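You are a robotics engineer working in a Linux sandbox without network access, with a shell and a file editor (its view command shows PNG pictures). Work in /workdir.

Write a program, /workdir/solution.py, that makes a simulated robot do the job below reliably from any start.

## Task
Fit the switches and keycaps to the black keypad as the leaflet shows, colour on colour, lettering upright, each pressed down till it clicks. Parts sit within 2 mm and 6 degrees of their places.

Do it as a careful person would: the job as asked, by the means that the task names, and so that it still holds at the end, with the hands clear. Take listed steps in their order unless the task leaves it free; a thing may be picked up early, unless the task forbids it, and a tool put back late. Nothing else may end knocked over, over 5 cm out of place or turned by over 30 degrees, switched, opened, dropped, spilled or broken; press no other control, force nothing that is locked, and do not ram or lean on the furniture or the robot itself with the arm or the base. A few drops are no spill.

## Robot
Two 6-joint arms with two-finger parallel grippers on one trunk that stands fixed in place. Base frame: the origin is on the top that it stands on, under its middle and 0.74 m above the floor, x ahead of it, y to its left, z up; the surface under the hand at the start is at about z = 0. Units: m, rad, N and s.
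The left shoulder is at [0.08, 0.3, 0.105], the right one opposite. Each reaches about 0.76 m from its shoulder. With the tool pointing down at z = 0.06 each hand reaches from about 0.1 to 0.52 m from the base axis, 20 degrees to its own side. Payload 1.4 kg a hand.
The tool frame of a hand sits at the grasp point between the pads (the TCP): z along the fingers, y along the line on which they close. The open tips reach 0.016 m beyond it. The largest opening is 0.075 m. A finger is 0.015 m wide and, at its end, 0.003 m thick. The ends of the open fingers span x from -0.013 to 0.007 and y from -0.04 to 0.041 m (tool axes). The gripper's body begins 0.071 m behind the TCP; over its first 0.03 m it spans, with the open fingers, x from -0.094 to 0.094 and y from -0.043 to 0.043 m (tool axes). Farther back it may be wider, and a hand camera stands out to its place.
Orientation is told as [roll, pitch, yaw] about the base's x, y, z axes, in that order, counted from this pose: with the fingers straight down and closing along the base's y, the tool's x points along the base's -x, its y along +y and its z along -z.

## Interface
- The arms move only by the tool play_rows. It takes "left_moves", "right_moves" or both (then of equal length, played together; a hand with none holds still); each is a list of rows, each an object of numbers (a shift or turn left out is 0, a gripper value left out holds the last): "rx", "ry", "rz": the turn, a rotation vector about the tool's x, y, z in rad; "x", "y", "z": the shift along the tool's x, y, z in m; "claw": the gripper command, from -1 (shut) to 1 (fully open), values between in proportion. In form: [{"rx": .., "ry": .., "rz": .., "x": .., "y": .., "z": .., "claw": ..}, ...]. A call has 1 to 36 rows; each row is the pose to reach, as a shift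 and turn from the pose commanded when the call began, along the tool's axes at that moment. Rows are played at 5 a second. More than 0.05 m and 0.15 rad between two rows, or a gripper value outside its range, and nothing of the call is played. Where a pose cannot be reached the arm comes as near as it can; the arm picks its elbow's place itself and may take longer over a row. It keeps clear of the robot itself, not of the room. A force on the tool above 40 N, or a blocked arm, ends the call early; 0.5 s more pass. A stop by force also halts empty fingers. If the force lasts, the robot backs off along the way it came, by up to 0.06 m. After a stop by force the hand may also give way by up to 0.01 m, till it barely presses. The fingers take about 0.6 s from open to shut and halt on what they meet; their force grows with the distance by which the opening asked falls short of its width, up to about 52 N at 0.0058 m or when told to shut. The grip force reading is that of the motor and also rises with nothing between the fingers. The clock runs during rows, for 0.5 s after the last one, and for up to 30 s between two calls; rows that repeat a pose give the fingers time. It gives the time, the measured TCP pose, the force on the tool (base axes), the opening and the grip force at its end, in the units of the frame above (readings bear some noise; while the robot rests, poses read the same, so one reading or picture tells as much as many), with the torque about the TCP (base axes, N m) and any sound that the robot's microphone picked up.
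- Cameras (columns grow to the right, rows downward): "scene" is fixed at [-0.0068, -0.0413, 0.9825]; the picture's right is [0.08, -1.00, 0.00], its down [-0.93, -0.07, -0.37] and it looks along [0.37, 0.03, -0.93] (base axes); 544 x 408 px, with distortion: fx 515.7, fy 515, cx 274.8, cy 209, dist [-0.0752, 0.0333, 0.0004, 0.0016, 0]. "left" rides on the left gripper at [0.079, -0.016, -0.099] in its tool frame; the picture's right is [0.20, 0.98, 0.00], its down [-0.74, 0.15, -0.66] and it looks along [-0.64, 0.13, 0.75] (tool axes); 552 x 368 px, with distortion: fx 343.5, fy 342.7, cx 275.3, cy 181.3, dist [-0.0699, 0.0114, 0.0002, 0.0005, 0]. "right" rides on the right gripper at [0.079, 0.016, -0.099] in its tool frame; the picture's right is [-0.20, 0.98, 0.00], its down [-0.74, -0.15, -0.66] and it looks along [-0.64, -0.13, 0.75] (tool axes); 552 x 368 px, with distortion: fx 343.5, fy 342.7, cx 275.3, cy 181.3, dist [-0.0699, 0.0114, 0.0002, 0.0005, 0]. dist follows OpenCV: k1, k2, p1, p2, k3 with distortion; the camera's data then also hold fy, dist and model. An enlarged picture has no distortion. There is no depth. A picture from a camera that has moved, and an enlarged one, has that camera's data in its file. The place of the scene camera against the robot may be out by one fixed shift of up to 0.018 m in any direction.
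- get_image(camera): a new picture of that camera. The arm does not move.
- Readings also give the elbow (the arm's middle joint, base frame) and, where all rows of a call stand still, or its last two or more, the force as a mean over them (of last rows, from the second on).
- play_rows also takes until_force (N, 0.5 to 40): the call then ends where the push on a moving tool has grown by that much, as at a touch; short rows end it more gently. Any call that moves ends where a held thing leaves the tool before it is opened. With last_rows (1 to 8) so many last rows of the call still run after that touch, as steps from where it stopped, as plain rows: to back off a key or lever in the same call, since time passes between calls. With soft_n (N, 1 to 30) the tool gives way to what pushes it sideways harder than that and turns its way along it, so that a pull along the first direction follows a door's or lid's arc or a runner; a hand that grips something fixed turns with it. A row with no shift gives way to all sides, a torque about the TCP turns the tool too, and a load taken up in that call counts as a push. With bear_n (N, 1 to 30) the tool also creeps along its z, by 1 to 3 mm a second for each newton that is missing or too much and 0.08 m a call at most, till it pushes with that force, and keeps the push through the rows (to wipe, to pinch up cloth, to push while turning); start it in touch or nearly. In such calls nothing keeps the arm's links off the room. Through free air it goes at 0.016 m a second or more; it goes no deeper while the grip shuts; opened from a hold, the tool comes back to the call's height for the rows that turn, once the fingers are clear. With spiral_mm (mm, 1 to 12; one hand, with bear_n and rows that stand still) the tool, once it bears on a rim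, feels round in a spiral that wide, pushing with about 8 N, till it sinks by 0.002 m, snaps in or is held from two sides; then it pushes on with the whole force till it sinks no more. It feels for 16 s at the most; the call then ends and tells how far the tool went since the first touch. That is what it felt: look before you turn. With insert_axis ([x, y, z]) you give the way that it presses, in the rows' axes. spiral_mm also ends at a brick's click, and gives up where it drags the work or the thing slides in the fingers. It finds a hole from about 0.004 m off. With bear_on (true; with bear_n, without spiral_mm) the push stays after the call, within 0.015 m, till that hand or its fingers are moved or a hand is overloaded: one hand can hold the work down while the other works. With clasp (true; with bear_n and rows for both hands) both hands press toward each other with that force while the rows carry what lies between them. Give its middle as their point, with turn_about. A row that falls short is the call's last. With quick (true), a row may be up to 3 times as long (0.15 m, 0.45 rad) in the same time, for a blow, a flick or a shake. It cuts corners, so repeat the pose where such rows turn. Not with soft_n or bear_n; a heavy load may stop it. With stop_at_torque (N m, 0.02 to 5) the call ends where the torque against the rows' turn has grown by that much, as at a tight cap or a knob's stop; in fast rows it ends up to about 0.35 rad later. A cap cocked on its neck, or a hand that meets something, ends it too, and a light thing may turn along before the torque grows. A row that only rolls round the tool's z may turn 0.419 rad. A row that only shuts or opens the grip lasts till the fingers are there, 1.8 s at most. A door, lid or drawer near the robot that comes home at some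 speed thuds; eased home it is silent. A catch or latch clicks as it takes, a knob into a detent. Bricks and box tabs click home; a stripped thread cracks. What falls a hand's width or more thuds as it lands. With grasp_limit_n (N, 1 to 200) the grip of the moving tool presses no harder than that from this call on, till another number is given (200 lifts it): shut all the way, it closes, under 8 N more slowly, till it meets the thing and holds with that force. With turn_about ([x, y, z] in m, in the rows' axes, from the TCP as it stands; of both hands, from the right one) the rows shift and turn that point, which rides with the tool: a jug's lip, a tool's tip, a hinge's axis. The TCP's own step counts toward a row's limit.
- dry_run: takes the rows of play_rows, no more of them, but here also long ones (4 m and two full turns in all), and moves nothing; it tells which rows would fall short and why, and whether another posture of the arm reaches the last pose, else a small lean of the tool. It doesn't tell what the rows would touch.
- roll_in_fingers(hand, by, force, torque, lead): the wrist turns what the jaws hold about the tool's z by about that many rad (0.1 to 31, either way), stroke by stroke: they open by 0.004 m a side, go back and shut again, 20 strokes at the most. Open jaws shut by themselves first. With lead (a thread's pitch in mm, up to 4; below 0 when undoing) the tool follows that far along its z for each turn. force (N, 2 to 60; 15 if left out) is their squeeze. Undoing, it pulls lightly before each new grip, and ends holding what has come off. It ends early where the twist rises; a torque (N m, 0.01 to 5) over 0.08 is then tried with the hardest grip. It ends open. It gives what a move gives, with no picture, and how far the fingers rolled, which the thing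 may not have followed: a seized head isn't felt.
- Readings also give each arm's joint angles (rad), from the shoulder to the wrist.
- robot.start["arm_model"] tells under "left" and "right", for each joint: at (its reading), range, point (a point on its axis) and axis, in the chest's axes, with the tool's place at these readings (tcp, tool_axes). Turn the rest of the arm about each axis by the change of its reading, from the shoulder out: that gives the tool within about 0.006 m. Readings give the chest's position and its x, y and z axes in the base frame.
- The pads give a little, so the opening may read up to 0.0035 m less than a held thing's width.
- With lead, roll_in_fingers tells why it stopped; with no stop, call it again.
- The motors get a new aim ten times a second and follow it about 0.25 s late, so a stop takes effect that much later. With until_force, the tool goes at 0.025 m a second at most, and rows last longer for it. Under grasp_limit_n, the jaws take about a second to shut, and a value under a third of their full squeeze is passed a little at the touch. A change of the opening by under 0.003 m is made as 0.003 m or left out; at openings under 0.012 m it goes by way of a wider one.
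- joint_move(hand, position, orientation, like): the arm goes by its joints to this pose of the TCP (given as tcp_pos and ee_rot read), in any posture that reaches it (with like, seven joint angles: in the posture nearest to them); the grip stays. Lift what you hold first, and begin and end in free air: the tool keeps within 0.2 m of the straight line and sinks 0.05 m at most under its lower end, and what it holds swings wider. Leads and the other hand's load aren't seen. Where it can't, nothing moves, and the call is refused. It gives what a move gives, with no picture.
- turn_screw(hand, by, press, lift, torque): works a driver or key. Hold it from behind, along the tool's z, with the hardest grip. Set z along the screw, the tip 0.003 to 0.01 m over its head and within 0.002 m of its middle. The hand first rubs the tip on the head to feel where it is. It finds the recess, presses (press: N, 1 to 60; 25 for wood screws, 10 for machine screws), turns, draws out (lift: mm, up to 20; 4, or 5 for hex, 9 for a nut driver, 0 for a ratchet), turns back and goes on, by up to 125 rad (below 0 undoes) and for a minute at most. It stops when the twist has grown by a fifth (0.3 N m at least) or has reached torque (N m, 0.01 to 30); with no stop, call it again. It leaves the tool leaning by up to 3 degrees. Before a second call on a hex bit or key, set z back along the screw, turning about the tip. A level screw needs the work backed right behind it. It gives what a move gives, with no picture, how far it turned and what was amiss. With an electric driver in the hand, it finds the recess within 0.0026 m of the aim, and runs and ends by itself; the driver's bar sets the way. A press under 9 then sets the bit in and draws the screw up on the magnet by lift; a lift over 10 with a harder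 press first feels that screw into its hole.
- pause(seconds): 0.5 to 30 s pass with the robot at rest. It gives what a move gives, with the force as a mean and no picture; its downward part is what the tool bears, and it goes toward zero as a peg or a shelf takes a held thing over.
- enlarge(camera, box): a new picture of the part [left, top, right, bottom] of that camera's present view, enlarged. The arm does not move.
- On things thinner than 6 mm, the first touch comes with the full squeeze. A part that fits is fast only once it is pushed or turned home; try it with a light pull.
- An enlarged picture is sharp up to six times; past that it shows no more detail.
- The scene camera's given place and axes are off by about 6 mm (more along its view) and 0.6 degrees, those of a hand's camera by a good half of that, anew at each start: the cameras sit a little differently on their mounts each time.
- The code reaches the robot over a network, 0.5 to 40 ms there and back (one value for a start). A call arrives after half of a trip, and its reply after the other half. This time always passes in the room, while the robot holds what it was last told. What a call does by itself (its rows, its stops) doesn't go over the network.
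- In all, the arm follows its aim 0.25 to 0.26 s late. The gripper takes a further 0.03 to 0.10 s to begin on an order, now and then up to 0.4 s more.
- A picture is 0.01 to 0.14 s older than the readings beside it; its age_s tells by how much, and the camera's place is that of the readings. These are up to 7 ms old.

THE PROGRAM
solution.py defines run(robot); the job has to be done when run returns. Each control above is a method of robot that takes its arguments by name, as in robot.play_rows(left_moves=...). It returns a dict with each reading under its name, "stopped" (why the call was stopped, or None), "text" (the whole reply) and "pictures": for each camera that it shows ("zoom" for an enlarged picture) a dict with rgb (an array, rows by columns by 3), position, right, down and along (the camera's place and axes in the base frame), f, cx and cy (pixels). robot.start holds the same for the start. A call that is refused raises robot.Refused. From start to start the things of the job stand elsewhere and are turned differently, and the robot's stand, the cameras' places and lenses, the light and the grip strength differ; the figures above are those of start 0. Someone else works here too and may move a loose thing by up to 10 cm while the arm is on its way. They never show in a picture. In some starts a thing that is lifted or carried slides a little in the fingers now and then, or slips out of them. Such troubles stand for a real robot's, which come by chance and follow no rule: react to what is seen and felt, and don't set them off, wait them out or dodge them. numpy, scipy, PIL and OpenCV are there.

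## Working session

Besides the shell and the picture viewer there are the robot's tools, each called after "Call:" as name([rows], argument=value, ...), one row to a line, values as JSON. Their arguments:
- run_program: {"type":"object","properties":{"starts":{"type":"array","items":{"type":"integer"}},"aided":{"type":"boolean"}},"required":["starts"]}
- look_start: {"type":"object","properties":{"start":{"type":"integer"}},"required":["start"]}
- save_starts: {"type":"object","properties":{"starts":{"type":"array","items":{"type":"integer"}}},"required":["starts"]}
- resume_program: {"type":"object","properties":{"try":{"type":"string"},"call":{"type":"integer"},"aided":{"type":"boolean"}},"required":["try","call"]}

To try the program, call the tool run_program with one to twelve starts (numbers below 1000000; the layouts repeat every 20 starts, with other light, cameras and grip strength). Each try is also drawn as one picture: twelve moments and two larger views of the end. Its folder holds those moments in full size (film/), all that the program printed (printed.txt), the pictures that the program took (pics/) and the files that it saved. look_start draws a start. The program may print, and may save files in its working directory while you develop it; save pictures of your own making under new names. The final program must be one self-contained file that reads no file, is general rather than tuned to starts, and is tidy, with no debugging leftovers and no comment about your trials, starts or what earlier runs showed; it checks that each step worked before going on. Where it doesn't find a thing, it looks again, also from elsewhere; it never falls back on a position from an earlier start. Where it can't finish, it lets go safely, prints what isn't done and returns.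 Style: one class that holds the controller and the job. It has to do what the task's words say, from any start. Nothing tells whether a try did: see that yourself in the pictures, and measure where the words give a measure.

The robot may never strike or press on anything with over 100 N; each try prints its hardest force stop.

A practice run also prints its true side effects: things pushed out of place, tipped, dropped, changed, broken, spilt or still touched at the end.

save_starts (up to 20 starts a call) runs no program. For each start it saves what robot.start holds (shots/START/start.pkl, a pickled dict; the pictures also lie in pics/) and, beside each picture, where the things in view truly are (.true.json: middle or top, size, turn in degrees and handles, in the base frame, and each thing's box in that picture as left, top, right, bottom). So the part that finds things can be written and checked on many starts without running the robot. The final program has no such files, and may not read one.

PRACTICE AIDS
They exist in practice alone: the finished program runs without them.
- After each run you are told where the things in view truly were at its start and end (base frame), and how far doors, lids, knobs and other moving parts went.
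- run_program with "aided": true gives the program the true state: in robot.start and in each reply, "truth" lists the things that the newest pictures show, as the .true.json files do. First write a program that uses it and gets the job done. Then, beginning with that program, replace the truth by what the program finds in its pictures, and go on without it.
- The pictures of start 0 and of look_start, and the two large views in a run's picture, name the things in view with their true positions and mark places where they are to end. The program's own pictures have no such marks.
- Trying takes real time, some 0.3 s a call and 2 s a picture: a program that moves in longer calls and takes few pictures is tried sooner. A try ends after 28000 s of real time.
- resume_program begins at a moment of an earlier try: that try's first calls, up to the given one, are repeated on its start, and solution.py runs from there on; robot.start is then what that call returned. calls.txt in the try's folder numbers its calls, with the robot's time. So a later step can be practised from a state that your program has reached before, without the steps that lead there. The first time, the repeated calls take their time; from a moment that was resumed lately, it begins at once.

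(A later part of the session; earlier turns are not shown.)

```bash
cd /workdir && sed -n 1,460p core.py
```

```text
"""Fits the key switches and keycaps to the sampler keypad.

Everything is measured with the hand cameras, by fitting the contours of small solid models to
enlarged pictures. The fingers show where each camera sits, and views of the keypad give the
errors of the joint readings. A part that cannot go to its socket in one grip is put down in a
better pose and gripped anew. It is then lined up over its socket, pressed till it clicks and
checked in a picture.

Lengths are in metres, except in the outlines of shapes, which are in millimetres. The hand
frame has the tool's axes and lies midway between the ends of the fingertips.
"""
from itertools import permutations
from types import SimpleNamespace as Record

import cv2
import numpy as np
from numpy.linalg import inv, norm
from scipy.ndimage import gaussian_filter1d, map_coordinates, maximum_filter1d
from scipy.optimize import least_squares
from scipy.spatial import ConvexHull
from scipy.spatial.transform import Rotation

MM = 0.001
X, Y, Z = np.eye(3)
DOWN = np.diag([-1.0, 1.0, -1.0, 1.0])


# ---------------------------------------------------------------- poses

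def frame(position=(0, 0, 0), turn=(0, 0, 0)):
    """Pose from a position and a rotation vector; both may be stacks."""
    position, turn = np.broadcast_arrays(np.asarray(position, float), np.asarray(turn, float))
    angle = norm(turn, axis=-1)[..., None, None] / np.pi
    skew = np.cross(np.eye(3), turn[..., None, :])
    pose = np.zeros(position.shape[:-1] + (4, 4))
    pose[..., :3, :3] = np.eye(3) + np.sinc(angle) * skew + np.sinc(angle / 2) ** 2 / 2 * skew @ skew
    pose[..., :3, 3], pose[..., 3, 3] = position, 1
    return pose


def turned(axis, degrees):
    return frame(turn=np.multiply.outer(np.radians(degrees), axis))


def raised(pose, height):
    return frame(np.multiply.outer(height, Z)) @ pose


def product(*stacks):
    """All products of one pose from each stack."""
    result = np.eye(4)[None]
    for stack in stacks:
        result = (result[:, None] @ np.reshape(stack, (1, -1, 4, 4))).reshape(-1, 4, 4)
    return result


def apply(pose, points):
    return np.asarray(points) @ pose[:3, :3].T + pose[:3, 3]


def offset(pose, origin):
    """Shift and turn from origin to pose, as six numbers."""
    turn = pose[..., :3, :3] @ np.swapaxes(origin[..., :3, :3], -1, -2)
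    turn = Rotation.from_matrix(turn.reshape(-1, 3, 3)).as_rotvec().reshape(turn.shape[:-1])
    return np.concatenate([pose[..., :3, 3] - origin[..., :3, 3], turn], axis=-1)


def nudged(pose, step):
    return frame(pose[:3, 3] + step[:3], step[3:]) @ frame(-pose[:3, 3]) @ pose


def tilt(pose):
    """Degrees between the pose's z and the vertical."""
    return np.degrees(np.arccos(np.clip(pose[..., 2, 2], -1, 1)))


# ---------------------------------------------------------------- shapes: lists of convex solids

COLOURED, DARK, LIGHT, HIDING = 1, 2, 3, 4


def solid(tone, *rings):
    points = np.vstack(rings) * MM
    hull = ConvexHull(points)
    faces = hull.equations
    edges = [(*np.delete(hull.simplices[f], k), f, g) for f in range(len(faces))
             for k, g in enumerate(hull.neighbors[f]) if g > f and faces[f, :3] @ faces[g, :3] < 0.99999]
    sharp = [tone == COLOURED and faces[f, :3] @ faces[g, :3] < 0.6 for _, _, f, g in edges]
    return Record(tone=tone, points=points, faces=faces, edges=np.array(edges), sharp=np.array(sharp),
                  planes=np.unique(faces.round(7), axis=0))


def box(tone, xs, ys, zs):
    return solid(tone, [(x, y, z) for x in xs for y in ys for z in zs])


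def square(width, z, radius=0.0):
    """Corner points of a level square with rounded corners."""
    arc = np.exp(1j * np.linspace(0, np.pi / 2, 4 if radius else 1))
    points = np.outer(1j ** np.arange(4), (width / 2 - radius) * (1 + 1j) + radius * arc).ravel()
    return np.c_[points.real, points.imag, np.full(len(points), z)]


def circle(radius, z, x=0.0):
    points = x + radius * np.exp(2j * np.pi * np.arange(16) / 16)
    return np.c_[points.real, points.imag, np.full(16, z)]


def strokes(tone, z, *rectangles):
    """Print on a level face, as rectangles (x0, x1, y0, y1)."""
    return [box(tone, r[:2], r[2:], (z, z + 0.02)) for r in rectangles]


def moved(shape, pose, tone=None):
    back = inv(pose)
    return [Record(tone=tone or s.tone, points=apply(pose, s.points), faces=s.faces @ back,
                   edges=s.edges, sharp=s.sharp, planes=s.planes @ back) for s in shape]


def corners(shape):
    return np.vstack([s.points for s in shape])


def wire(shape, spacing):
    """Points along all edges of a shape."""
    points = np.vstack([np.linspace(a, b, int(norm(b - a) / spacing) + 2)
                        for s in shape for a, b in s.points[s.edges[:, :2]]])
    return points[np.unique(np.round(points / (0.6 * spacing)), axis=0, return_index=True)[1]]


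def fingers(opening):
    return [s for side in (1, -1) for s in moved(FINGER, np.diag([1, side, 1, 1]) @ frame(Y * opening / 2))]


# The parts in the leaflet's order, with their hues in degrees.
HUES = {'red': 2, 'yellow': 46, 'green': 134, 'blue': 218, 'orange': 23}

# A switch has its origin under its flange, a cap in the middle of its lower rim.
SWITCH = [solid(DARK, circle(1.2, -8.39), circle(1.83, -7.54), circle(1.83, -5.49)),
          solid(DARK, square(12.06, -5.49), square(13.67, -4.26), square(13.67, 0)),
          solid(COLOURED, square(15.68, 0), square(15.68, 1.1)),
          solid(COLOURED, square(14.1, 1.1, 0.83), square(13.51, 6.31, 0.83)),
          solid(COLOURED, square(5.85, 6.31), square(5.85, 9.39)),
          box(COLOURED, (-1.96, 1.96), (-0.55, 0.55), (9.39, 13.47)),
          box(COLOURED, (-0.55, 0.55), (-1.96, 1.96), (9.39, 13.47))]
CAP = [solid(COLOURED, square(18.36, 0, 0.86), square(16.75, 8.31), square(15.76, 11.56, 2.05))]
LETTER_Z = 12.29
LETTER = strokes(DARK, LETTER_Z, (-4.38, -3.16, -2.91, 2.9), (-3.16, -0.1, 1.96, 2.9), (-3.16, -0.19, -0.8, 0.15))

# The keypad has its origin in the middle of its plate, with x along the sockets toward the knob.
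SOCKETS = np.array([-52.0, -32.0, -12.0, 8.0, 28.0])
STRIPE_Y = -17.02
CASE_HEIGHT = 20.2 * MM
KEYPAD = [box(DARK, (-72, 72), (-32, 32), (-20, 0)), solid(DARK, circle(9, 0, 56), circle(9, 12, 56))]
STRIPES = strokes(LIGHT, 0, *[(x - 6.1, x + 6.3, STRIPE_Y - 1.6, STRIPE_Y + 1.6) for x in SOCKETS])
PRINT = STRIPES + strokes(
    LIGHT, 0,
    *[stroke for x in SOCKETS - 4.41 for stroke in
      ((x, x + 1.42, -26.9, -21.03), (x + 1.42, x + 4.2, -22.07, -21.03), (x + 1.42, x + 4.1, -24.78, -23.73))],
    *[(x - 0.4, x + 0.4, 19.9, 24.25) for x in (-56.3, -53.3, -40.7, -30, -13.5, -10.9, -3.9, -1.1, 15.7, 19.8, 23.2)],
    (-12.5, -9.2, 23.42, 24.25), (20.2, 22.2, 19.9, 20.72), (23.6, 26, 23.45, 24.25), (23.6, 26, 19.9, 20.72))
# The room that the leaflet takes up as it leans back behind the keypad.
LEAFLET = [box(DARK, (-225, 225), (180 + 0.57 * z, 400), (-26, z - 16)) for z in range(0, 280, 10)]
NEST = [solid(DARK, square(22, 0, 2), square(22, 9, 2))]
# The room that the robot's trunk and the foot of an arm take up.
TRUNK = [solid(DARK, circle(65, 0), circle(65, 1000))]
FOOT = [solid(DARK, circle(95, 0), circle(95, 190))]

# One finger (y outward from its pad), the rest of the gripper, and the camera in its own frame.
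KNUCKLE = [(4.85, 7.73, -27.2), (4.88, 0.64, -24), (-24.9, 0.4, -19.6), (-26, 8, -24)]
ROOT = [(4.89, 15.4, -45.75), (4.44, 1.73, -42.7), (-41.9, 1.8, -40.1), (-39.6, 14.4, -39)]
FINGER = [solid(DARK, [(4.48, 0, -0.37), (-6.27, 0, -0.17), (5.38, 1.97, -0.51), (4.7, 3.1, -0.6),
                       (-4.5, 2.9, -1), (4.76, 0, -12.7)], KNUCKLE),
          solid(DARK, KNUCKLE, ROOT),
          solid(HIDING, ROOT, [(x, y, -66) for x in (-92, 6) for y in (2, 28)])]
BODY = [box(HIDING, (-95, 6), (-43, 43), (-100, -70)), box(HIDING, (-76, -12), (-32, 32), (-210, -100))]
CAMERA = [box(HIDING, (-14, 14), (-14, 14), (-22, 6))]
FINGER_WIRE = np.vstack([wire(FINGER[:1], 3.5 * MM), wire(FINGER[1:], 10 * MM)])
BODY_WIRE = np.vstack([wire(BODY[:1], 25 * MM), corners(BODY[1:])])
TIPS = frame((0.001, 0, 0.016))


def grips(centre):
    """Hand poses in a part's frame, leaning about the line of closing, and what each costs."""
    depths = np.array([2, 0, -2, -3.5]) * MM
    poses = product(frame(Z * centre), turned(Z, [0, 90, 180, 270]), turned(Y, np.arange(-180, 180, 5)),
                    DOWN, frame(np.outer(depths, Z)))
    return Record(poses=poses, costs=np.resize([0, 0.3, 0.6, 2.5], len(poses)))


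# rests: tilts at which a part lies still; perches: tilts at which it may be let go for a new grip,
# each with the rest that it settles in; seat: height of its origin over the plate when home;
# travel: how far it goes in from where it first meets its socket.
KINDS = {
    'switch': Record(shape=SWITCH, grips=grips(0.3 * MM), width=15.6 * MM, seat=0.0, travel=5.5 * MM,
                     match=0.65, rests=(102, 77, 30, 0, 137, 180), perches={30: 30, 102: 102, 114: 102}),
    'cap': Record(shape=CAP, grips=grips(6 * MM), width=18.2 * MM, seat=6.8 * MM, travel=3.2 * MM,
                  match=0.8, rests=(0, 96, 180), perches={0: 0, 25: 0, 96: 96, 112: 96})}


# ---------------------------------------------------------------- pictures

def camera_pose(data):
    return frame(data['position'], Rotation.from_matrix(np.c_[data['right'], data['down'], data['along']]).as_rotvec())


def project(picture, pose, points):
    local = apply(inv(picture.pose) @ pose, points)
    return local[..., :2] / np.maximum(local[..., 2:], MM) * picture.f + picture.centre


def rays(picture, pixels):
    """Lines of sight in the base frame, scaled to unit depth."""
    flat = (np.asarray(pixels) - picture.centre) / picture.f
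    return np.concatenate([flat, np.ones_like(flat[..., :1])], axis=-1) @ picture.pose[:3, :3].T


def sample(image, pixels):
    return map_coordinates(image, [pixels[..., 1], pixels[..., 0]], order=1, mode='nearest')


def chroma(picture, colour):
    """How much of the colour each pixel holds; greys give zero."""
    axis = cv2.cvtColor(np.float32([[[HUES[colour], 1, 1]]]), cv2.COLOR_HSV2RGB)[0, 0]
    axis -= axis.mean()
    return picture.rgb @ (axis / norm(axis))


def paint(picture, shape, pose, step=1):
    """The shape's tones as the picture would show them, at every step-th pixel."""
    canvas = np.zeros(picture.value[::step, ::step].shape, np.uint8)
    eye = apply(inv(pose), picture.pose[:3, 3])
    for body in sorted(shape, key=lambda s: -abs(s.points[:, 2].mean() - eye[2])):
        pixels = np.clip(project(picture, pose, body.points) / step, -9999, 9999)
        cv2.fillConvexPoly(canvas, cv2.convexHull((pixels * 16).astype(np.int32)), body.tone, shift=4)
    return canvas


def colour_mask(picture, colour):
    hue, saturation, value = np.moveaxis(cv2.cvtColor(picture.rgb, cv2.COLOR_RGB2HSV), -1, 0)
    gaps = {name: abs((hue - centre + 180) % 360 - 180) for name, centre in HUES.items()}
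    nearest = gaps[colour] <= np.minimum(np.min(list(gaps.values()), axis=0), 28)
    return nearest & (saturation > 0.33) & (saturation * value > 20)


def blobs(picture, mask, height, known=()):
    """Patches of the mask, each with its place and size at that height; known things hardly count."""
    hidden = np.pad(paint(picture, picture.hand, np.eye(4))[1:-1, 1:-1], 1, constant_values=1)
    hidden = cv2.dilate(hidden, np.ones((5, 5), np.uint8)) > 0
    margin = int(picture.f * 3 * MM / (picture.pose[2, 3] - height)) + 1
    weights = np.where(cv2.dilate(paint(picture, known, np.eye(4)), np.ones((margin, margin), np.uint8)), 0.05, 1)
    count, labels = cv2.connectedComponents(mask.astype(np.uint8))
    sizes = np.bincount(labels.ravel(), weights.ravel(), count)
    found = []
    for label in np.flatnonzero(sizes[1:] >= 10) + 1:
        patch = labels == label
        pixel = weights[patch] @ np.argwhere(patch)[:, ::-1] / sizes[label]
        ray = rays(picture, pixel)
        depth = (height - picture.pose[2, 3]) / min(ray[2], -0.01)
        found.append(Record(place=picture.pose[:3, 3] + depth * ray, pixel=pixel, cut=hidden[patch].any(),
                            area=sizes[label] * (depth / picture.f / MM) ** 2 / norm(ray), mask=patch))
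    return found


def first_hit(shape, eye, directions):
    """Index of the solid that each line of sight meets first, or -1."""
    nearest, index = np.full(len(directions), np.inf), np.full(len(directions), -1)
    for k, body in enumerate(shape):
        slope = body.planes[:, :3] @ directions.T
        reach = -(body.planes @ np.r_[eye, 1])[:, None] / np.where(slope == 0, 1e-12, slope)
        enter, leave = np.where(slope < 0, reach, 0).max(0), np.where(slope < 0, np.inf, reach).min(0)
        hit = (enter < leave) & (enter < nearest)
        nearest[hit], index[hit] = enter[hit], k
    return index


def contour(picture, shape, pose, hiding):
    """Points on the shape's visible borders, their normals in the picture and the tones either side."""
    eye = apply(inv(pose), picture.pose[:3, 3])
    points, normals, owners = [], [], []
    for k, body in enumerate(shape):
        facing = (body.faces @ np.r_[eye, 1] > 0)[body.edges[:, 2:]]
        ends = body.points[body.edges[(facing.sum(1) == 1) | facing.all(1) & body.sharp, :2]]
        pixels = project(picture, pose, ends)
        for (a, b), (p, q) in zip(ends, pixels):
            count = min(int(norm(q - p) / 3), 150)
            normal = (q - p)[::-1] * (1, -1) / (norm(q - p) + 1e-9)
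            points.append(a + np.outer(np.arange(count) + 0.5, b - a) / max(count, 1))
            normals += [normal * np.sign(normal @ (p - pixels.mean((0, 1))))] * count
            owners += [k] * count
    points, normals = np.vstack(points), np.reshape(normals, (-1, 2))
    pixels = project(picture, pose, points)
    scene = shape + moved(hiding, inv(pose))
    probes = pixels + np.multiply.outer([-0.1, 0.1, -1.2, 2], normals)
    hits = first_hit(scene, eye, rays(picture, probes.reshape(-1, 2)) @ pose[:3, :3]).reshape(4, -1)
    inner, outer, deep, far = np.array([s.tone for s in scene] + [0])[hits]
    keep = (hits[0] == owners) & (inner == deep) & (outer == far) & (inner != HIDING)
    keep &= (inner == COLOURED) | (outer != HIDING) & (outer != inner)
    keep &= ((pixels > 4) & (pixels < np.array(picture.value.shape[::-1]) - 5)).all(1)
    return points[keep], normals[keep], inner[keep], outer[keep]


def fit(picture, shape, pose, colour=None, search=0.0, hiding=None, firmness=15.0):
    """Moves the shape till its borders lie on the picture's edges.

    It is first shifted across the view by up to `search`. `firmness` holds its turn near the given
    one. The score is the share of its borders that ends up on an edge.
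    """
    hiding = picture.hand if hiding is None else hiding
    images = picture.value, chroma(picture, colour) if colour else picture.value
    camera, start = picture.pose, pose
    scale = picture.f / apply(inv(camera), pose[:3, 3])[2]
    for radius in [0] * (search > 0) + [r for r in (18, 12, 8) if r < 1.6 * MM * scale] + [5, 3, 2, 2]:
        points, normals, inner, outer = contour(picture, shape, pose, hiding)
        if len(points) < 25:
            return Record(pose=start, score=0.0, evidence=0.0)
        tinted, crease = (inner == COLOURED) != (outer == COLOURED), inner == outer
        sign = np.where((inner == COLOURED) | (inner == LIGHT), 1, -1)
        pixels = project(picture, pose, points)

        def brightness(at):
            return sign * np.where(tinted, sample(images[1], at), sample(images[0], at))

        if radius == 0:
            grid = np.linspace(-1, 1, 31) * search * scale
            shifts = np.stack(np.meshgrid(grid, grid), -1).reshape(-1, 1, 2)
            probe = normals * max(1.5, grid[1] - grid[0])
            contrast = np.tanh((brightness(pixels + shifts - probe) - brightness(pixels + shifts + probe)) / 25)
            shift = shifts[np.where(crease, abs(contrast), contrast).mean(1).argmax(), 0] / scale
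            pose = frame(camera[:3, :2] @ shift) @ pose
            continue
        steps = np.arange(-radius - 3, radius + 3.1, 0.5)
        line = pixels + np.multiply.outer(steps, normals)
        profile = sum(brightness(line + k * normals[:, ::-1] * (1, -1)) for k in (-1, 0, 1)) / 3
        slope = -2 * gaussian_filter1d(profile, 1.6, axis=0, order=1)
        slope = np.where(crease, abs(slope), slope)
        peak = (slope * np.exp(-0.5 * (steps[:, None] / (radius + 0.5)) ** 2))[5:-5].argmax(0) + 5
        before, top, after = (slope[peak + k, np.arange(len(peak))] for k in (-1, 0, 1))
        fine = np.clip((before - after) / np.minimum(before - 2 * top + after, -1e-6), -2, 2) / 4
        edges = pixels + (steps[peak] + fine)[:, None] * normals
        for _ in range(4):
            local = apply(inv(camera) @ pose, points)
            miss = ((edges - project(picture, pose, points)) * normals).sum(1)
            weight = (top > 2) / (1 + (miss / max(0.5, radius / 4)) ** 2) / radius
            pull = np.c_[normals, -(normals * local[:, :2]).sum(1) / local[:, 2]] * picture.f / local[:, 2:]
            pull = pull @ camera[:3, :3].T
            rows = np.c_[pull, np.cross(points @ pose[:3, :3].T, pull)]
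            prior = np.repeat([100.0, firmness], 3) ** 2
            pose = nudged(pose, np.linalg.solve(rows.T * weight @ rows + np.diag(prior),
                                                rows.T * weight @ miss + prior * offset(start, pose)))
    matched = (top > 2) & (abs(miss) < 1.2)
    return Record(pose=pose, score=matched.mean(), evidence=np.sum(matched - 0.4))


def grounded(kind, poses):
    """The poses raised or lowered till the part touches z = 0."""
    return raised(poses, -(poses[:, 2, :3] @ corners(KINDS[kind].shape).T).min(1) - poses[:, 2, 3])


def lying(kind, crooked):
    """Poses in which a part may lie: at rest on a flat top, or crooked in any way."""
    if crooked:
        return grounded(kind, product(turned(Z, np.arange(0, 360, 18)), turned(Y, np.arange(10, 180, 16)),
                                      turned(Z, [0, 22, 45, 68])))
    return grounded(kind, np.vstack([turned(Z, np.arange(0, 360 if rest % 180 else 90, 12)) @ turned(Y, rest)
                                     for rest in KINDS[kind].rests]))


def recognise(picture, blob, kind, colour, poses, hiding, step=4):
    """Finds which of these poses, shifted along the ground, best explains the coloured blob, and refines it."""
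    shape, eye = KINDS[kind].shape, picture.pose[:3, 3]
    outlines = cv2.findContours(blob.mask.astype(np.uint8), cv2.RETR_EXTERNAL, cv2.CHAIN_APPROX_NONE)[0]
    coloured = cv2.drawContours(np.zeros(blob.mask.shape, np.uint8), outlines, -1, 1, cv2.FILLED)[::step, ::step] > 0
    dark = ~coloured & (picture.value[::step, ::step] < max(0.45 * np.median(picture.value), 70))
    known = paint(picture, hiding, np.eye(4), step)
    shown, fresh = known != HIDING, coloured & (known == 0)
    gains = {COLOURED: shown * (1.2 * coloured + 0.8 * fresh - 1), DARK: shown * (1.3 * dark - 1)}

    def shifted(pose, pixel):
        ray = rays(picture, pixel)
        return frame(eye + ray * (pose[2, 3] - eye[2]) / ray[2] - pose[:3, 3]) @ pose

    def refined(pose):
        result = fit(picture, shape, pose, colour, hiding=hiding)
        drawn = paint(picture, shape, result.pose, step)
        agreed = np.where(drawn == DARK, dark, coloured & (drawn > 0))
        overlap = np.sum(shown & agreed) / max(np.sum(fresh | shown & (drawn > 0)), 1)
        lettered = kind == 'cap' and read_letter(picture, result.pose, colour) is not None
        return Record(pose=result.pose, score=result.score * overlap, evidence=result.evidence * overlap * (1 + lettered))

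    guesses = []
    for pose in poses:
        drawn = paint(picture, shape, shifted(pose, blob.pixel), step)
        origin = tuple(int(k) for k in blob.pixel / step)
        match = sum(cv2.filter2D(gain, -1, 1.0 * (drawn == tone), anchor=origin, borderType=cv2.BORDER_CONSTANT)
                    for tone, gain in gains.items())
        guesses.append((match.max(), shifted(pose, blob.pixel + step * (np.array(cv2.minMaxLoc(match)[3]) - origin))))
    guesses.sort(key=lambda guess: -guess[0])
    results = sorted((refined(pose) for _, pose in guesses[:4 + len(poses) // 50]), key=lambda result: -result.evidence)
    if kind == 'cap':
        results += [refined(result.pose @ frame(LETTER_Z * MM * Z, np.pi * X)) for result in results[:2]]
    return max(results, key=lambda result: result.evidence)


def read_letter(picture, pose, colour):
    """The cap's pose turned so that its lettering is upright, or None if no F is to be seen."""
    if apply(inv(pose), picture.pose[:3, 3])[2] < 0.04:
        return None
    across, up = np.meshgrid(np.arange(-5, 0.5, 0.25), np.arange(-4, 3.5, 0.25))
    points = np.c_[across.ravel(), up.ravel(), np.full(up.size, LETTER_Z + 0.01)] * MM
    ink = np.any([(points @ s.planes[:, :3].T + s.planes[:, 3] < 0).all(1) for s in LETTER], axis=0)
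    shifts = np.array([(x, y, 0) for x in range(-3, 4) for y in range(-3, 4)])[:, None] * 0.3 * MM
    poses, image = pose @ turned(Z, [0, 90, 180, 270]), -chroma(picture, colour)
    matches = [np.corrcoef(ink, sample(image, project(picture, p, points + shifts)) + 1e-6 * ink)[0, 1:].max()
               for p in poses]
    second, best = np.sort(matches)[-2:]
    return poses[np.argmax(matches)] if best > 0.6 and best > second + 0.15 else None


def find_keypad(picture, height):
    """Pose of the keypad and the colours of its sockets, from the row of five stripes."""
    marks = [(colour, blob.place) for colour in HUES
             for blob in blobs(picture, colour_mask(picture, colour), height) if 6 < blob.area < 70]
    places, best = np.array([place for _, place in marks]), Record(score=0.0)
    span = (SOCKETS[-1] - SOCKETS[0]) * MM
    for first, last in permutations(places, 2):
        stretch = norm(last - first) / span
        gaps = norm(np.linspace(first, last, 5)[:, None] - places, axis=2)
        colours = [marks[k][0] for k in gaps.argmin(1)]
        if abs(stretch - 1) > 0.2 or gaps.min(1).max() > 3.5 * MM or len(set(colours)) < 5:
            continue
        eye, heading = picture.pose[:3, 3], np.arctan2(*(last - first)[1::-1])
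        row = frame(eye + ((first + last) / 2 - eye) / stretch, heading * Z)
        for pose in row @ turned(X, [-5, 0, 5]) @ frame(np.array([-SOCKETS[2], -STRIPE_Y, 0]) * MM):
            result = fit(picture, PRINT, fit(picture, STRIPES, pose, firmness=60).pose)
            if result.score > best.score:
                best, result.colours = result, colours
    return best


# ---------------------------------------------------------------- kinematics

JOINTS = [0, 1, 3, 4, 5, 6]                        # the third of the seven readings is fixed
STIFFNESS = np.array([100, 110, 95, 10, 10, 10])   # N m / rad
BACKLASH = np.array([3.3, 1.3, 0.7, 1.8, 2.4, 2.2]) * 0.001
RUN_UP = np.array([7, 10, 10, 13, 13, 13]) * 0.001   # the least move that surely gets a joint sliding


def forward(arm, joints):
    """Tool pose at these joint readings; they may be a stack."""
    turns = (joints - arm.home)[..., None] * arm.axes
    links = frame(arm.points, turns) @ frame(-arm.points)
    pose = arm.tool
    for k in range(5, -1, -1):
        pose = links[..., k, :, :] @ pose
    return pose


def inverse(arm, tool):
    """Joint readings for a stack of tool poses, with the elbow up; NaN where out of reach."""
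```

```bash
cd /workdir && sed -n 460,900p core.py
```

```text
    """Joint readings for a stack of tool poses, with the elbow up; NaN where out of reach."""
    base, normal, bend, roll = arm.points[0], arm.axes[1], arm.axes[4], arm.axes[5]
    ahead = np.cross(normal, Z)
    plane = ahead - 1j * Z
    wrist = arm.points[4] + bend * (bend @ (arm.points[5] - arm.points[4]))
    shoulder, elbow, forearm, centre = (np.vstack([arm.points[1:4], wrist]) - base) @ plane
    motion = tool @ inv(arm.tool)
    target = (motion @ np.r_[wrist, 1])[..., :3] - base
    swing = np.arctan2(target @ normal, target @ ahead)
    unswing = frame(turn=-np.multiply.outer(swing, Z))[..., :3, :3]
    rest, target = unswing @ motion[..., :3, :3], (unswing @ target[..., None])[..., 0]
    pitch = np.angle((np.cross(normal, rest @ roll) @ plane) / (np.cross(normal, roll) @ plane))
    span = target @ plane - (centre - forearm) * np.exp(1j * pitch) - shoulder
    upper, lower = elbow - shoulder, forearm - elbow
    cosine = (abs(span) ** 2 - abs(upper) ** 2 - abs(lower) ** 2) / (2 * abs(upper * lower))
    fold = np.arccos(np.clip(cosine, -1, 1)) - np.angle(lower / upper)
    lift = np.angle(span / (upper + lower * np.exp(1j * fold)))
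    rest = frame(turn=-np.multiply.outer(pitch, normal))[..., :3, :3] @ rest
    wag = np.arctan2(rest @ roll @ np.cross(bend, roll), rest @ roll @ roll)
    spin = np.arctan2(bend @ rest @ np.cross(bend, roll), bend @ rest @ bend)
    joints = arm.home + np.stack([swing * arm.axes[0, 2], lift, fold, pitch - lift - fold, wag, spin], axis=-1)
    return np.where(abs(cosine)[..., None] < 1, joints, np.nan)


def leeway(arm, joints):
    """Angle to the nearest joint limit; negative where there is no posture."""
    room = np.minimum(joints - arm.limits[:, 0], arm.limits[:, 1] - joints).min(-1)
    return np.nan_to_num(room, nan=-1.0)


# ---------------------------------------------------------------- the job

SQUEEZE = 28.0          # N
HOVER = 24 * MM         # from where a grip or a place is approached
PLAY = 4 * MM           # between an open finger and the part
THINNEST = 9 * MM       # fingers that shut farther hold no part
REGRIP = 4.0            # the cost of one more grip, against those of awkward ones
AREA = np.array([(0.02, -0.72), (0.64, 0.48)])   # corners of the area that the hands keep to


class KeypadJob:
    """Controls the two arms and does the job."""

    def __init__(self, robot):
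        self.robot = robot
        self.readings, self.tools = {}, {}
        self.take_readings(robot.start)
        self.arms = [self.describe_arm(side) for side in ('right', 'left')]
        self.parts = [Record(kind=kind, colour=colour, name=f'{colour} {kind}', pose=None, seen=None,
                             misses=0, lettered=False, clicked=False, seated=False)
                      for kind in KINDS for colour in HUES]
        self.keypad, self.sockets = None, {}
        self.site, self.board = None, 0.006      # where the keypad first stood, and the board's height
        self.nests, self.views = [], []
        self.current = None                      # the part that is being worked on
        self.aim, self.setbacks = None, []       # the posture last gone to, and those that led to trouble
        self.unsettled = True

    # ------------------------------------------------------------ the arms

    def describe_arm(self, side):
        start = self.robot.start
        model, chest, lens = start['arm_model'][side], np.array(start['chest position']), start['pictures'][side]
        axes = np.array(model['axis'])[JOINTS]
        tool = frame(chest + model['tcp'], Rotation.from_matrix(np.transpose(model['tool_axes'])).as_rotvec())
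        mount = inv(self.tools[side]) @ camera_pose(lens)
        arm = Record(side=side, home=np.array(model['at'])[JOINTS], limits=np.array(model['range'])[JOINTS],
                     points=chest + np.array(model['point'])[JOINTS], axes=axes / norm(axes, axis=1)[:, None],
                     tool=tool, lens=lens, mount=mount, camera=inv(TIPS) @ mount,
                     base=np.eye(4), offsets=np.zeros(6), tips=TIPS,
                     sag=np.array([0, -0.002, 0, 0, 0, 0]), slack=np.array([7, 20, 17, 13, 11, 11]) * 0.001,
                     command=None, way=np.zeros(6), part=None, held=None, width=0.0, sure=False, tries=0)
        arm.park = self.posture(arm, frame((0.26, 1.15 * arm.points[0, 1], 0.14)) @ DOWN)
        return arm

    def call(self, control, **arguments):
        reply = getattr(self.robot, control)(**arguments)
        self.take_readings(reply)
        sound = str(reply.get('heard'))
        if self.current:
            self.current.clicked = 'snap' in sound or 'click' in sound or self.current.clicked and 'pop' not in sound
        return reply

    def take_readings(self, reply):
        self.readings.update(reply)
        for side in ('right', 'left'):
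            if side + '_tcp_pos' in reply:
                turn = Rotation.from_euler('xyz', reply[side + '_ee_rot']).as_rotvec()
                self.tools[side] = frame(reply[side + '_tcp_pos'], turn) @ DOWN

    def joints(self, arm):
        return inverse(arm, self.tools[arm.side]) - arm.way * BACKLASH

    def opening(self, arm):
        return self.readings[arm.side + '_opening']

    def hand(self, arm, joints=None):
        """Where the hand truly is at these joint readings, or now."""
        return arm.base @ forward(arm, (self.joints(arm) if joints is None else joints) + arm.offsets) @ arm.tips

    def posture(self, arm, hand):
        return inverse(arm, inv(arm.base) @ hand @ inv(arm.tips)) - arm.offsets

    def jacobian(self, arm, joints):
        return offset(self.hand(arm, joints + 1e-4 * np.eye(6)), self.hand(arm, joints)).T / 1e-4

    def hold_still(self, arm):
        """Commands the arm to where it is, so that its command is known."""
        arm.command = self.joints(arm) + arm.sag
        tool = forward(arm, arm.command)
        self.call('joint_move', hand=arm.side, position=tool[:3, 3].tolist(),
                  orientation=Rotation.from_matrix((tool @ DOWN)[:3, :3]).as_euler('xyz').tolist(),
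                  like=self.readings[arm.side + '_joint angles'])

    def play(self, arm, commands):
        """Sends joint commands as rows."""
        commands = np.vstack([arm.command, np.clip(commands, *(arm.limits + (0.005, -0.005)).T)])
        tools = forward(arm, commands)
        steps = offset(tools[1:], tools[:-1])
        counts = np.maximum(norm(steps[:, :3], axis=1) / 0.042, norm(steps[:, 3:], axis=1) / 0.135).astype(int) + 1
        commands = np.vstack([np.linspace(a, b, n + 1)[1:] for a, b, n in zip(commands, commands[1:], counts)])
        for chunk in np.split(commands, range(36, len(commands), 36)):
            rows = offset(inv(forward(arm, arm.command)) @ forward(arm, chunk), np.eye(4))
            moves = [dict(zip(('x', 'y', 'z', 'rx', 'ry', 'rz'), row)) for row in rows.tolist()]
            reply = self.call('play_rows', **{arm.side + '_moves': moves})
            arm.command = chunk[-1]
            if reply['stopped'] or 'out of reach' in reply['text']:
                arm.command = self.joints(arm)
                raise RuntimeError(f'the {arm.side} arm was stopped: {reply["stopped"] or "out of reach"}')

    def follow(self, arm, path):
        """Follows a joint path, each joint commanded ahead by what friction holds it back, and eases off."""
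        path, commands = np.vstack([self.joints(arm), path]), []
        for step, joints in zip(np.diff(path, axis=0), path[1:]):
            moving = abs(step) > 1e-4
            arm.way = np.where(moving, np.sign(step), arm.way)
            commands.append(joints + arm.sag + arm.way * arm.slack * np.where(moving, 1, 0.5))
        rest = path[-1] + arm.sag + 0.5 * arm.way * arm.slack
        self.play(arm, [commands[0] + path[0] - path[1]] + commands + 4 * commands[-1:] + [rest])
        ran = moving & ((path[-1] - path[-6:][0]) * arm.way > 0.8 * RUN_UP)
        miss = ran * np.clip(path[-1] - self.joints(arm), -0.005, 0.005)
        arm.sag, arm.slack = arm.sag + 0.2 * miss, arm.slack + 0.2 * miss * arm.way

    def glide(self, arm, *hands, step=4 * MM):
        """Moves the hand along straight lines through these poses."""
        poses = [self.hand(arm)]
        for hand in hands:
            start, change = poses[-1], offset(hand, poses[-1])
            count = int(max(norm(change[:3]) / step, norm(change[3:]) / 0.05)) + 2
            poses += [nudged(start, change * k / count) for k in range(1, count + 1)]
        path = self.posture(arm, np.array(poses[1:]))
        if leeway(arm, path).min() < -0.03:
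            raise RuntimeError(f'the {arm.side} arm is at the end of its reach')
        self.follow(arm, path)

    def shoulder_step(self, arm, joints):
        """The step of the shoulder joint alone that lifts the hand by 1 mm."""
        return np.eye(6)[1] * MM / self.jacobian(arm, joints)[2, 1]

    def lift(self, arm, height=HOVER):
        """Raises the hand: straight up if it can, else from the shoulder."""
        joints, above = self.joints(arm), raised(self.hand(arm), height)
        if leeway(arm, self.posture(arm, above)) > 0:
            self.glide(arm, above)
        else:
            self.follow(arm, np.linspace(joints, joints + height / MM * self.shoulder_step(arm, joints), 8)[1:])

    def align(self, arm, hand, tolerance, tries=5):
        """Corrects the hand's pose till the readings agree with it.

        A joint that sticks cannot make a small step. So few joints are used, and each backs off
        upward and takes a new run at its aim.
        """
        scale = np.r_[tolerance, tolerance, 0.9 * MM, np.full(3, 0.014)]
        choices = np.array(list(np.ndindex(*[2] * 6))[1:])
        for _ in range(tries):
            joints, error = self.joints(arm), offset(hand, self.hand(arm)) / scale
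            if max(norm(error[:2]), abs(error[2]), norm(error[3:]) / 2) < 1:
                break
            effect = self.jacobian(arm, joints) / scale[:, None]
            steps = np.linalg.pinv(effect * choices[:, None]) @ error
            costs = norm(error - steps @ effect.T, axis=1) ** 2 + choices @ (0.002 * norm(effect, axis=0)) ** 2
            aim = joints + steps[costs.argmin()]
            back = aim + choices[costs.argmin()] * np.where(effect[2] < 0, -RUN_UP, RUN_UP)
            self.follow(arm, np.vstack([np.linspace([joints], back, 3)[1:, 0], back, np.linspace(back, aim, 5)]))

    def set_opening(self, arm, opening):
        claw = float(np.clip(opening / 0.0375 - 1, -1, 1))
        self.call('play_rows', **{arm.side + '_moves': [{'claw': claw}]}, grasp_limit_n=SQUEEZE)

    # ------------------------------------------------------------ keeping clear of things

    def hand_points(self, arm, opening):
        finger = FINGER_WIRE + Y * opening / 2
        return np.vstack([finger, finger * (1, -1, 1), BODY_WIRE, apply(arm.camera, corners(CAMERA))])

    def height_map(self, arm, margin, without=()):
        """Height of what is in the arm's way, in cells of 1 mm, each thing widened by the margin."""
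        solids = TRUNK + [body for pose in self.nests for body in moved(NEST, pose)]
        solids += [body for each in self.arms for body in moved(FOOT, frame(each.points[0] * (1, 1, 0)))]
        if self.keypad is not None:
            solids += moved(KEYPAD, self.keypad) + moved(LEAFLET, self.site)
        things = [body.points for body in solids]
        things += [apply(part.pose, corners(KINDS[part.kind].shape)) for part in self.parts
                   if part.pose is not None and part.name not in without]
        things += [apply(self.hand(other, other.park), self.hand_points(other, 0.11))
                   for other in self.arms if other is not arm]
        heights = np.full(np.round((AREA[1] - AREA[0]) / MM).astype(int), self.board, np.float32)
        for points in sorted(things, key=lambda points: points[:, 2].max()):
            outline = cv2.convexHull(np.round((points[:, :2] - AREA[0]) / MM).astype(np.int32)[:, ::-1].copy())
            cv2.fillConvexPoly(heights, outline, float(points[:, 2].max()))
            cv2.polylines(heights, [outline], True, float(points[:, 2].max()), round(2 * margin / MM))
        heights[[0, -1]] = heights[:, [0, -1]] = 1.0
        return heights

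    @staticmethod
    def clearance(heights, poses, points):
        """Least height of the points over the map at each pose; those far from the fingertips count lower."""
        cells = np.float32((frame(np.r_[MM / 2 - AREA[0], 0]) @ poses)[..., :3, :] / MM)
        x, y, z = np.moveaxis(cells @ np.float32(np.c_[points, np.ones(len(points))].T), -2, 0)
        below = heights[x.astype(np.int32).clip(0, len(heights) - 1), y.astype(np.int32).clip(0, len(heights.T) - 1)]
        return (z * MM - below - np.float32(0.03 * norm(points, axis=1))).min(-1)

    def travel(self, arm, goal):
        """Goes to a posture by the joints, lifted from the shoulder no more than things on the way need."""
        for other in self.arms:
            if other is not arm and abs(self.joints(other) - other.park).max() > 0.1:
                self.move_over(other, other.park)
        self.aim = Record(arm=arm, joints=goal)
        self.move_over(arm, goal)

    def move_over(self, arm, goal):
        start, heights = self.joints(arm), np.maximum(self.height_map(arm, 12 * MM), self.board + 10 * MM)
        points = self.hand_points(arm, self.opening(arm))
        if arm.part:
            points = np.vstack([points, apply(arm.held, corners(KINDS[arm.part.kind].shape))])
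        lifts = np.outer(np.arange(0, 0.7, 0.02), -np.eye(6)[1])
        for stops in ((start, goal), (start, arm.park, goal)):
            path = np.vstack([np.linspace(a, b, int(abs(b - a).max() / 0.03) + 2) for a, b in zip(stops, stops[1:])])
            clear = self.clearance(heights, self.hand(arm, path[:, None] + lifts), points) > 9 * MM
            if clear.any(1)[5:-5].all():
                break
        else:
            raise RuntimeError(f'the {arm.side} arm finds no free way')
        lift = gaussian_filter1d(maximum_filter1d(clear.argmax(1) * 1.0, 9), 2)[:, None] * lifts[1]
        path = np.vstack([start, path + lift, goal])
        hands = self.hand(arm, path)
        steps = offset(hands[1:], hands[:-1])
        length = np.r_[0, np.cumsum(np.maximum(norm(steps[:, :3], axis=1) / 0.03, norm(steps[:, 3:], axis=1) / 0.11))]
        share = np.linspace(0, 1, int(1.3 * length[-1]) + 4)[1:]
        marks = length[-1] * (share - 0.6 * np.sin(2 * np.pi * share) / (2 * np.pi))
        self.follow(arm, np.transpose([np.interp(marks, length, column) for column in path.T]))

    # ------------------------------------------------------------ looking

    def picture(self, arm, point=None, width=None):
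        """An undistorted, white-balanced picture: the whole view, or that width around a point."""
        size = np.array(arm.lens['rgb'].shape[1::-1])
        corner, window = np.zeros(2), size
        if point is not None:
            x, y, depth = apply(inv(self.hand(arm) @ arm.camera), point)
            focal = arm.lens['f'] / max(depth, 0.05)
            window = size * np.clip(focal * width / size[0], 1 / 6, 1)
            corner = np.clip((arm.lens['cx'] + focal * x, arm.lens['cy'] + focal * y) - window / 2, 0, size - window)
        area = np.r_[corner, corner + window].astype(int).tolist()
        zoom = self.call('enlarge', camera=arm.side, box=area)['pictures']['zoom']
        self.tools[arm.side] = camera_pose(zoom) @ inv(arm.mount)
        hand, rgb = self.hand(arm), np.float32(zoom['rgb'])
        grey = rgb.mean(2)
        plain = (np.ptp(rgb, axis=2) < 0.25 * rgb.max(2)) & (grey > 30) & (grey < 240)
        if plain.any():
            rgb /= np.median(rgb[plain] / grey[plain, None], axis=0)
        return Record(rgb=rgb, value=rgb.max(2), f=zoom['f'], centre=np.array([zoom['cx'], zoom['cy']]),
                      pose=hand @ arm.camera, hand=moved(fingers(self.opening(arm)) + BODY, hand, HIDING))

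    def viewpoints(self, arm, point, distance):
        """Postures that show the point above the fingertips, and the hand's poses there."""
        hands = product(turned(Z, np.arange(-180, 180, 15)), turned(Y, [-30, -15, 0, 15, 30]), DOWN)
        sight = np.array([0, -0.26, 0.965]) * distance
        hands[:, :3, 3] = point - (hands @ arm.camera @ np.r_[sight, 1])[:, :3]
        joints = self.posture(arm, hands)
        room = self.clearance(self.height_map(arm, 25 * MM), hands, self.hand_points(arm, 0.075))
        good = (leeway(arm, joints) > 0.1) & (room > 0.035) & (hands[:, 0, 3] > 0.17)
        return joints[good], hands[good]

    def look_at(self, arm, point, distance, yaw=0):
        """Brings the point into view, with the hand turned about that way; tells whether it can."""
        joints, hands = self.viewpoints(arm, point, distance)
        if len(joints):
            self.travel(arm, joints[norm(offset(hands, turned(Z, yaw) @ DOWN)[:, 3:], axis=1).argmin()])
        return len(joints) > 0

    def nearer_arm(self, point):
        return min(self.arms, key=lambda arm: norm(arm.points[0] - point))

    def holder(self, part):
        return next((arm for arm in self.arms if arm.part is part), None)

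    def loose_parts(self, colour):
        return [part for part in self.parts if part.colour == colour and not part.seated and not self.holder(part)]

    def find_camera(self, arm):
        """Finds where the camera sits on the hand from how it sees the fingers."""
        self.set_opening(arm, 0.045)
        results = []
        for yaw in (0, -25, 25, -50, 50):
            self.move_over(arm, self.posture(arm, self.hand(arm, arm.park) @ turned(Z, yaw)))
            picture = self.picture(arm, apply(self.hand(arm), Z * -0.012), 0.085)
            for depth in (0, -0.007, 0.007, -0.014, 0.014):
                guess = frame(depth * picture.pose[:3, 2]) @ self.hand(arm)
                result = fit(picture, fingers(self.opening(arm)), guess, search=0.01, hiding=[], firmness=500)
                results.append((result.score, inv(result.pose) @ picture.pose))
            score, camera = max(results, key=lambda result: result[0])
            if score > 0.8:
                break
        arm.camera = camera
        self.set_opening(arm, 0.005)

    def add_view(self, arm, picture, result):
        """Adds a view of the keypad to those that calibrate the arms."""
        self.views.append((arm, self.joints(arm), arm.camera @ inv(picture.pose) @ result.pose))
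        self.sockets = dict(zip(result.colours, SOCKETS * MM))
        self.calibrate(result.pose)

    def calibrate(self, keypad):
        """Chooses each arm's joint offsets, stand and hand pose, and a level keypad, to agree with all views."""
        spread = np.r_[np.full(6, 0.03), np.repeat([0.0015, 0.008], 3), np.repeat([0.0015, 0.012], 3)]

        def misfit(values):
            self.keypad = frame(values[:3], values[3] * Z)
            errors = [(values[2] - 0.026) / 0.003]
            for arm, own in zip(self.arms, values[4:].reshape(2, -1)):
                arm.offsets, arm.tips = own[:6], TIPS @ frame(own[6:9], own[9:12])
                arm.base = frame(arm.points[0] + own[12:15], own[15:]) @ frame(-arm.points[0])
                errors.append(own / spread)
                views = [view[1:] for view in self.views if view[0] is arm]
                if views:
                    joints, seen = map(np.array, zip(*views))
                    errors.append(offset(self.hand(arm, joints) @ seen, self.keypad) / np.repeat([0.0006, 0.005], 3))
            return np.concatenate([np.ravel(error) for error in errors])

        guess = np.r_[keypad[:3, 3], np.arctan2(keypad[1, 0], keypad[0, 0]), np.zeros(2 * len(spread))]
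        rough = least_squares(misfit, guess, x_scale=0.01, max_nfev=6).x
        misfit(least_squares(misfit, rough, x_scale=0.01, loss='soft_l1', f_scale=2, max_nfev=8).x)
        self.site, self.board = self.keypad, self.keypad[2, 3] - CASE_HEIGHT

    def search_keypad(self, places):
        """Looks for the keypad at these places; returns the arm that saw it, the picture and the find."""
        for yaw in (0, 40, -40):
            for point in places:
                arm = self.nearer_arm(point)
                if self.look_at(arm, point, 0.27, yaw):
                    picture = self.picture(arm, point, 0.28)
                    result = find_keypad(picture, self.board + CASE_HEIGHT)
                    if result.score > 0.5:
                        return arm, picture, result
        raise RuntimeError('the keypad was not found')

    def follow_keypad(self):
        """Finds the keypad anew, with the parts that are fast in it."""
        shifts = [(0, 0, 0), (0.08, 0, 0), (-0.08, 0, 0), (0, -0.07, 0), (0, 0.07, 0)]
        pose = self.search_keypad(apply(self.keypad, shifts))[2].pose
        pose = frame((*pose[:2, 3], self.site[2, 3]), np.arctan2(pose[1, 0], pose[0, 0]) * Z)
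        for part in self.parts:
            if part.seated:
                part.pose = part.seen = pose @ inv(self.keypad) @ part.pose
        self.keypad = pose

    def calibrate_arm(self, arm):
        """Looks at the keypad from postures that differ as much as they can."""
        point = apply(self.keypad, X * SOCKETS[2] * MM)
        choices = np.empty((0, 6))
        for distance in (0.19, 0.24, 0.3, 0.36, 0.42):
            if len(choices) < 30:
                choices = np.vstack([choices, self.viewpoints(arm, point, distance)[0]])
        self.set_opening(arm, 0.075)
        chosen = [self.joints(arm)]
        for _ in range(8):
            gaps = norm((choices[:, None] - chosen) * (2, 2, 2, 1.5, 1.5, 1), axis=2).min(1)
            chosen.append(choices[gaps.argmax()])
        for joints in sorted(chosen[1:], key=lambda joints: joints[5]):
            self.travel(arm, joints)
            point = apply(self.keypad, X * SOCKETS[2] * MM)
            for width in (0.15, 0.24):
                picture = self.picture(arm, point, width)
                result = find_keypad(picture, self.board + CASE_HEIGHT)
                if result.score > 0.5:
                    self.add_view(arm, picture, result)
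                    break

    def on_board(self, place):
        x, y, _ = apply(inv(self.site), place)
        return abs(x) < 0.5 and -0.2 < y < 0.18

    def on_keypad(self, place, margin=0.0):
        return (abs(apply(inv(self.keypad), place)[:2]) < np.array([0.072, 0.032]) + margin).all()

    def surroundings(self, picture, colour, place):
        """The hand and the seated parts near the place; those of that colour keep their tones."""
        return picture.hand + [
            body for other in self.parts if other.seated and norm(other.pose[:3, 3] - place) < 0.04
            for body in moved(KINDS[other.kind].shape, other.pose, None if other.colour == colour else HIDING)]

    def coloured_blobs(self, picture, colour, height):
        """Patches of that colour, apart from its stripe and what is seated beside it."""
        known = [body for part in self.parts if part.seated and part.colour == colour
                 for body in moved(KINDS[part.kind].shape, part.pose)]
        return blobs(picture, colour_mask(picture, colour), height, known + moved(STRIPES, self.keypad))

    def note(self, part, picture, pose):
        """Reads the lettering of a cap and records the part's pose, as seen and as resting on the board."""
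        lettered = read_letter(picture, pose, part.colour) if part.kind == 'cap' and tilt(pose) < 45 else None
        part.lettered = lettered is not None
        if part.lettered:
            hiding = self.surroundings(picture, part.colour, pose[:3, 3])
            part.seen = fit(picture, CAP + LETTER, lettered, part.colour, hiding=hiding).pose
        else:
            part.seen = min(pose @ turned(Z, [0, 90, 180, 270]), key=lambda pose: pose[2, 0])
        gap = apply(part.seen, corners(KINDS[part.kind].shape))[:, 2].min() - self.board
        part.pose = raised(part.seen, -gap * (gap < 4 * MM))

    def is_possible(self, part, pose):
        """Tells whether the part can lie at that pose: near the board, and not sunk into it or the keypad."""
        points = apply(pose, corners([body for body in KINDS[part.kind].shape if body.tone == COLOURED]))
        floors = [CASE_HEIGHT - 4 * MM if self.on_keypad(point, -4 * MM) else -8 * MM for point in points]
        return 0 < (points[:, 2] - self.board - floors).min() < 0.035

    def examine(self, picture, colour, place):
        """Finds out from a close picture which loose part the coloured thing at that place is, and how it lies."""
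        near = [blob for blob in self.coloured_blobs(picture, colour, place[2])
                if blob.area > 8 and norm(np.cross(blob.place - place, rays(picture, blob.pixel))) < 0.018]
        if not near:
            return
        blob, hiding = max(near, key=lambda blob: blob.area), self.surroundings(picture, colour, place)
        heights = [CASE_HEIGHT + above for above in (0, 0.008, 0.016) if self.on_keypad(place, 0.03)]
        best = Record(score=0.0, evidence=-np.inf)
        for crooked, height in [(False, 0), (True, 0)] + [(True, height) for height in heights]:
            for part in self.loose_parts(colour):
                poses = raised(lying(part.kind, crooked), self.board + height)
                result = recognise(picture, blob, part.kind, colour, poses, hiding)
                if result.evidence > best.evidence and self.is_possible(part, result.pose):
```

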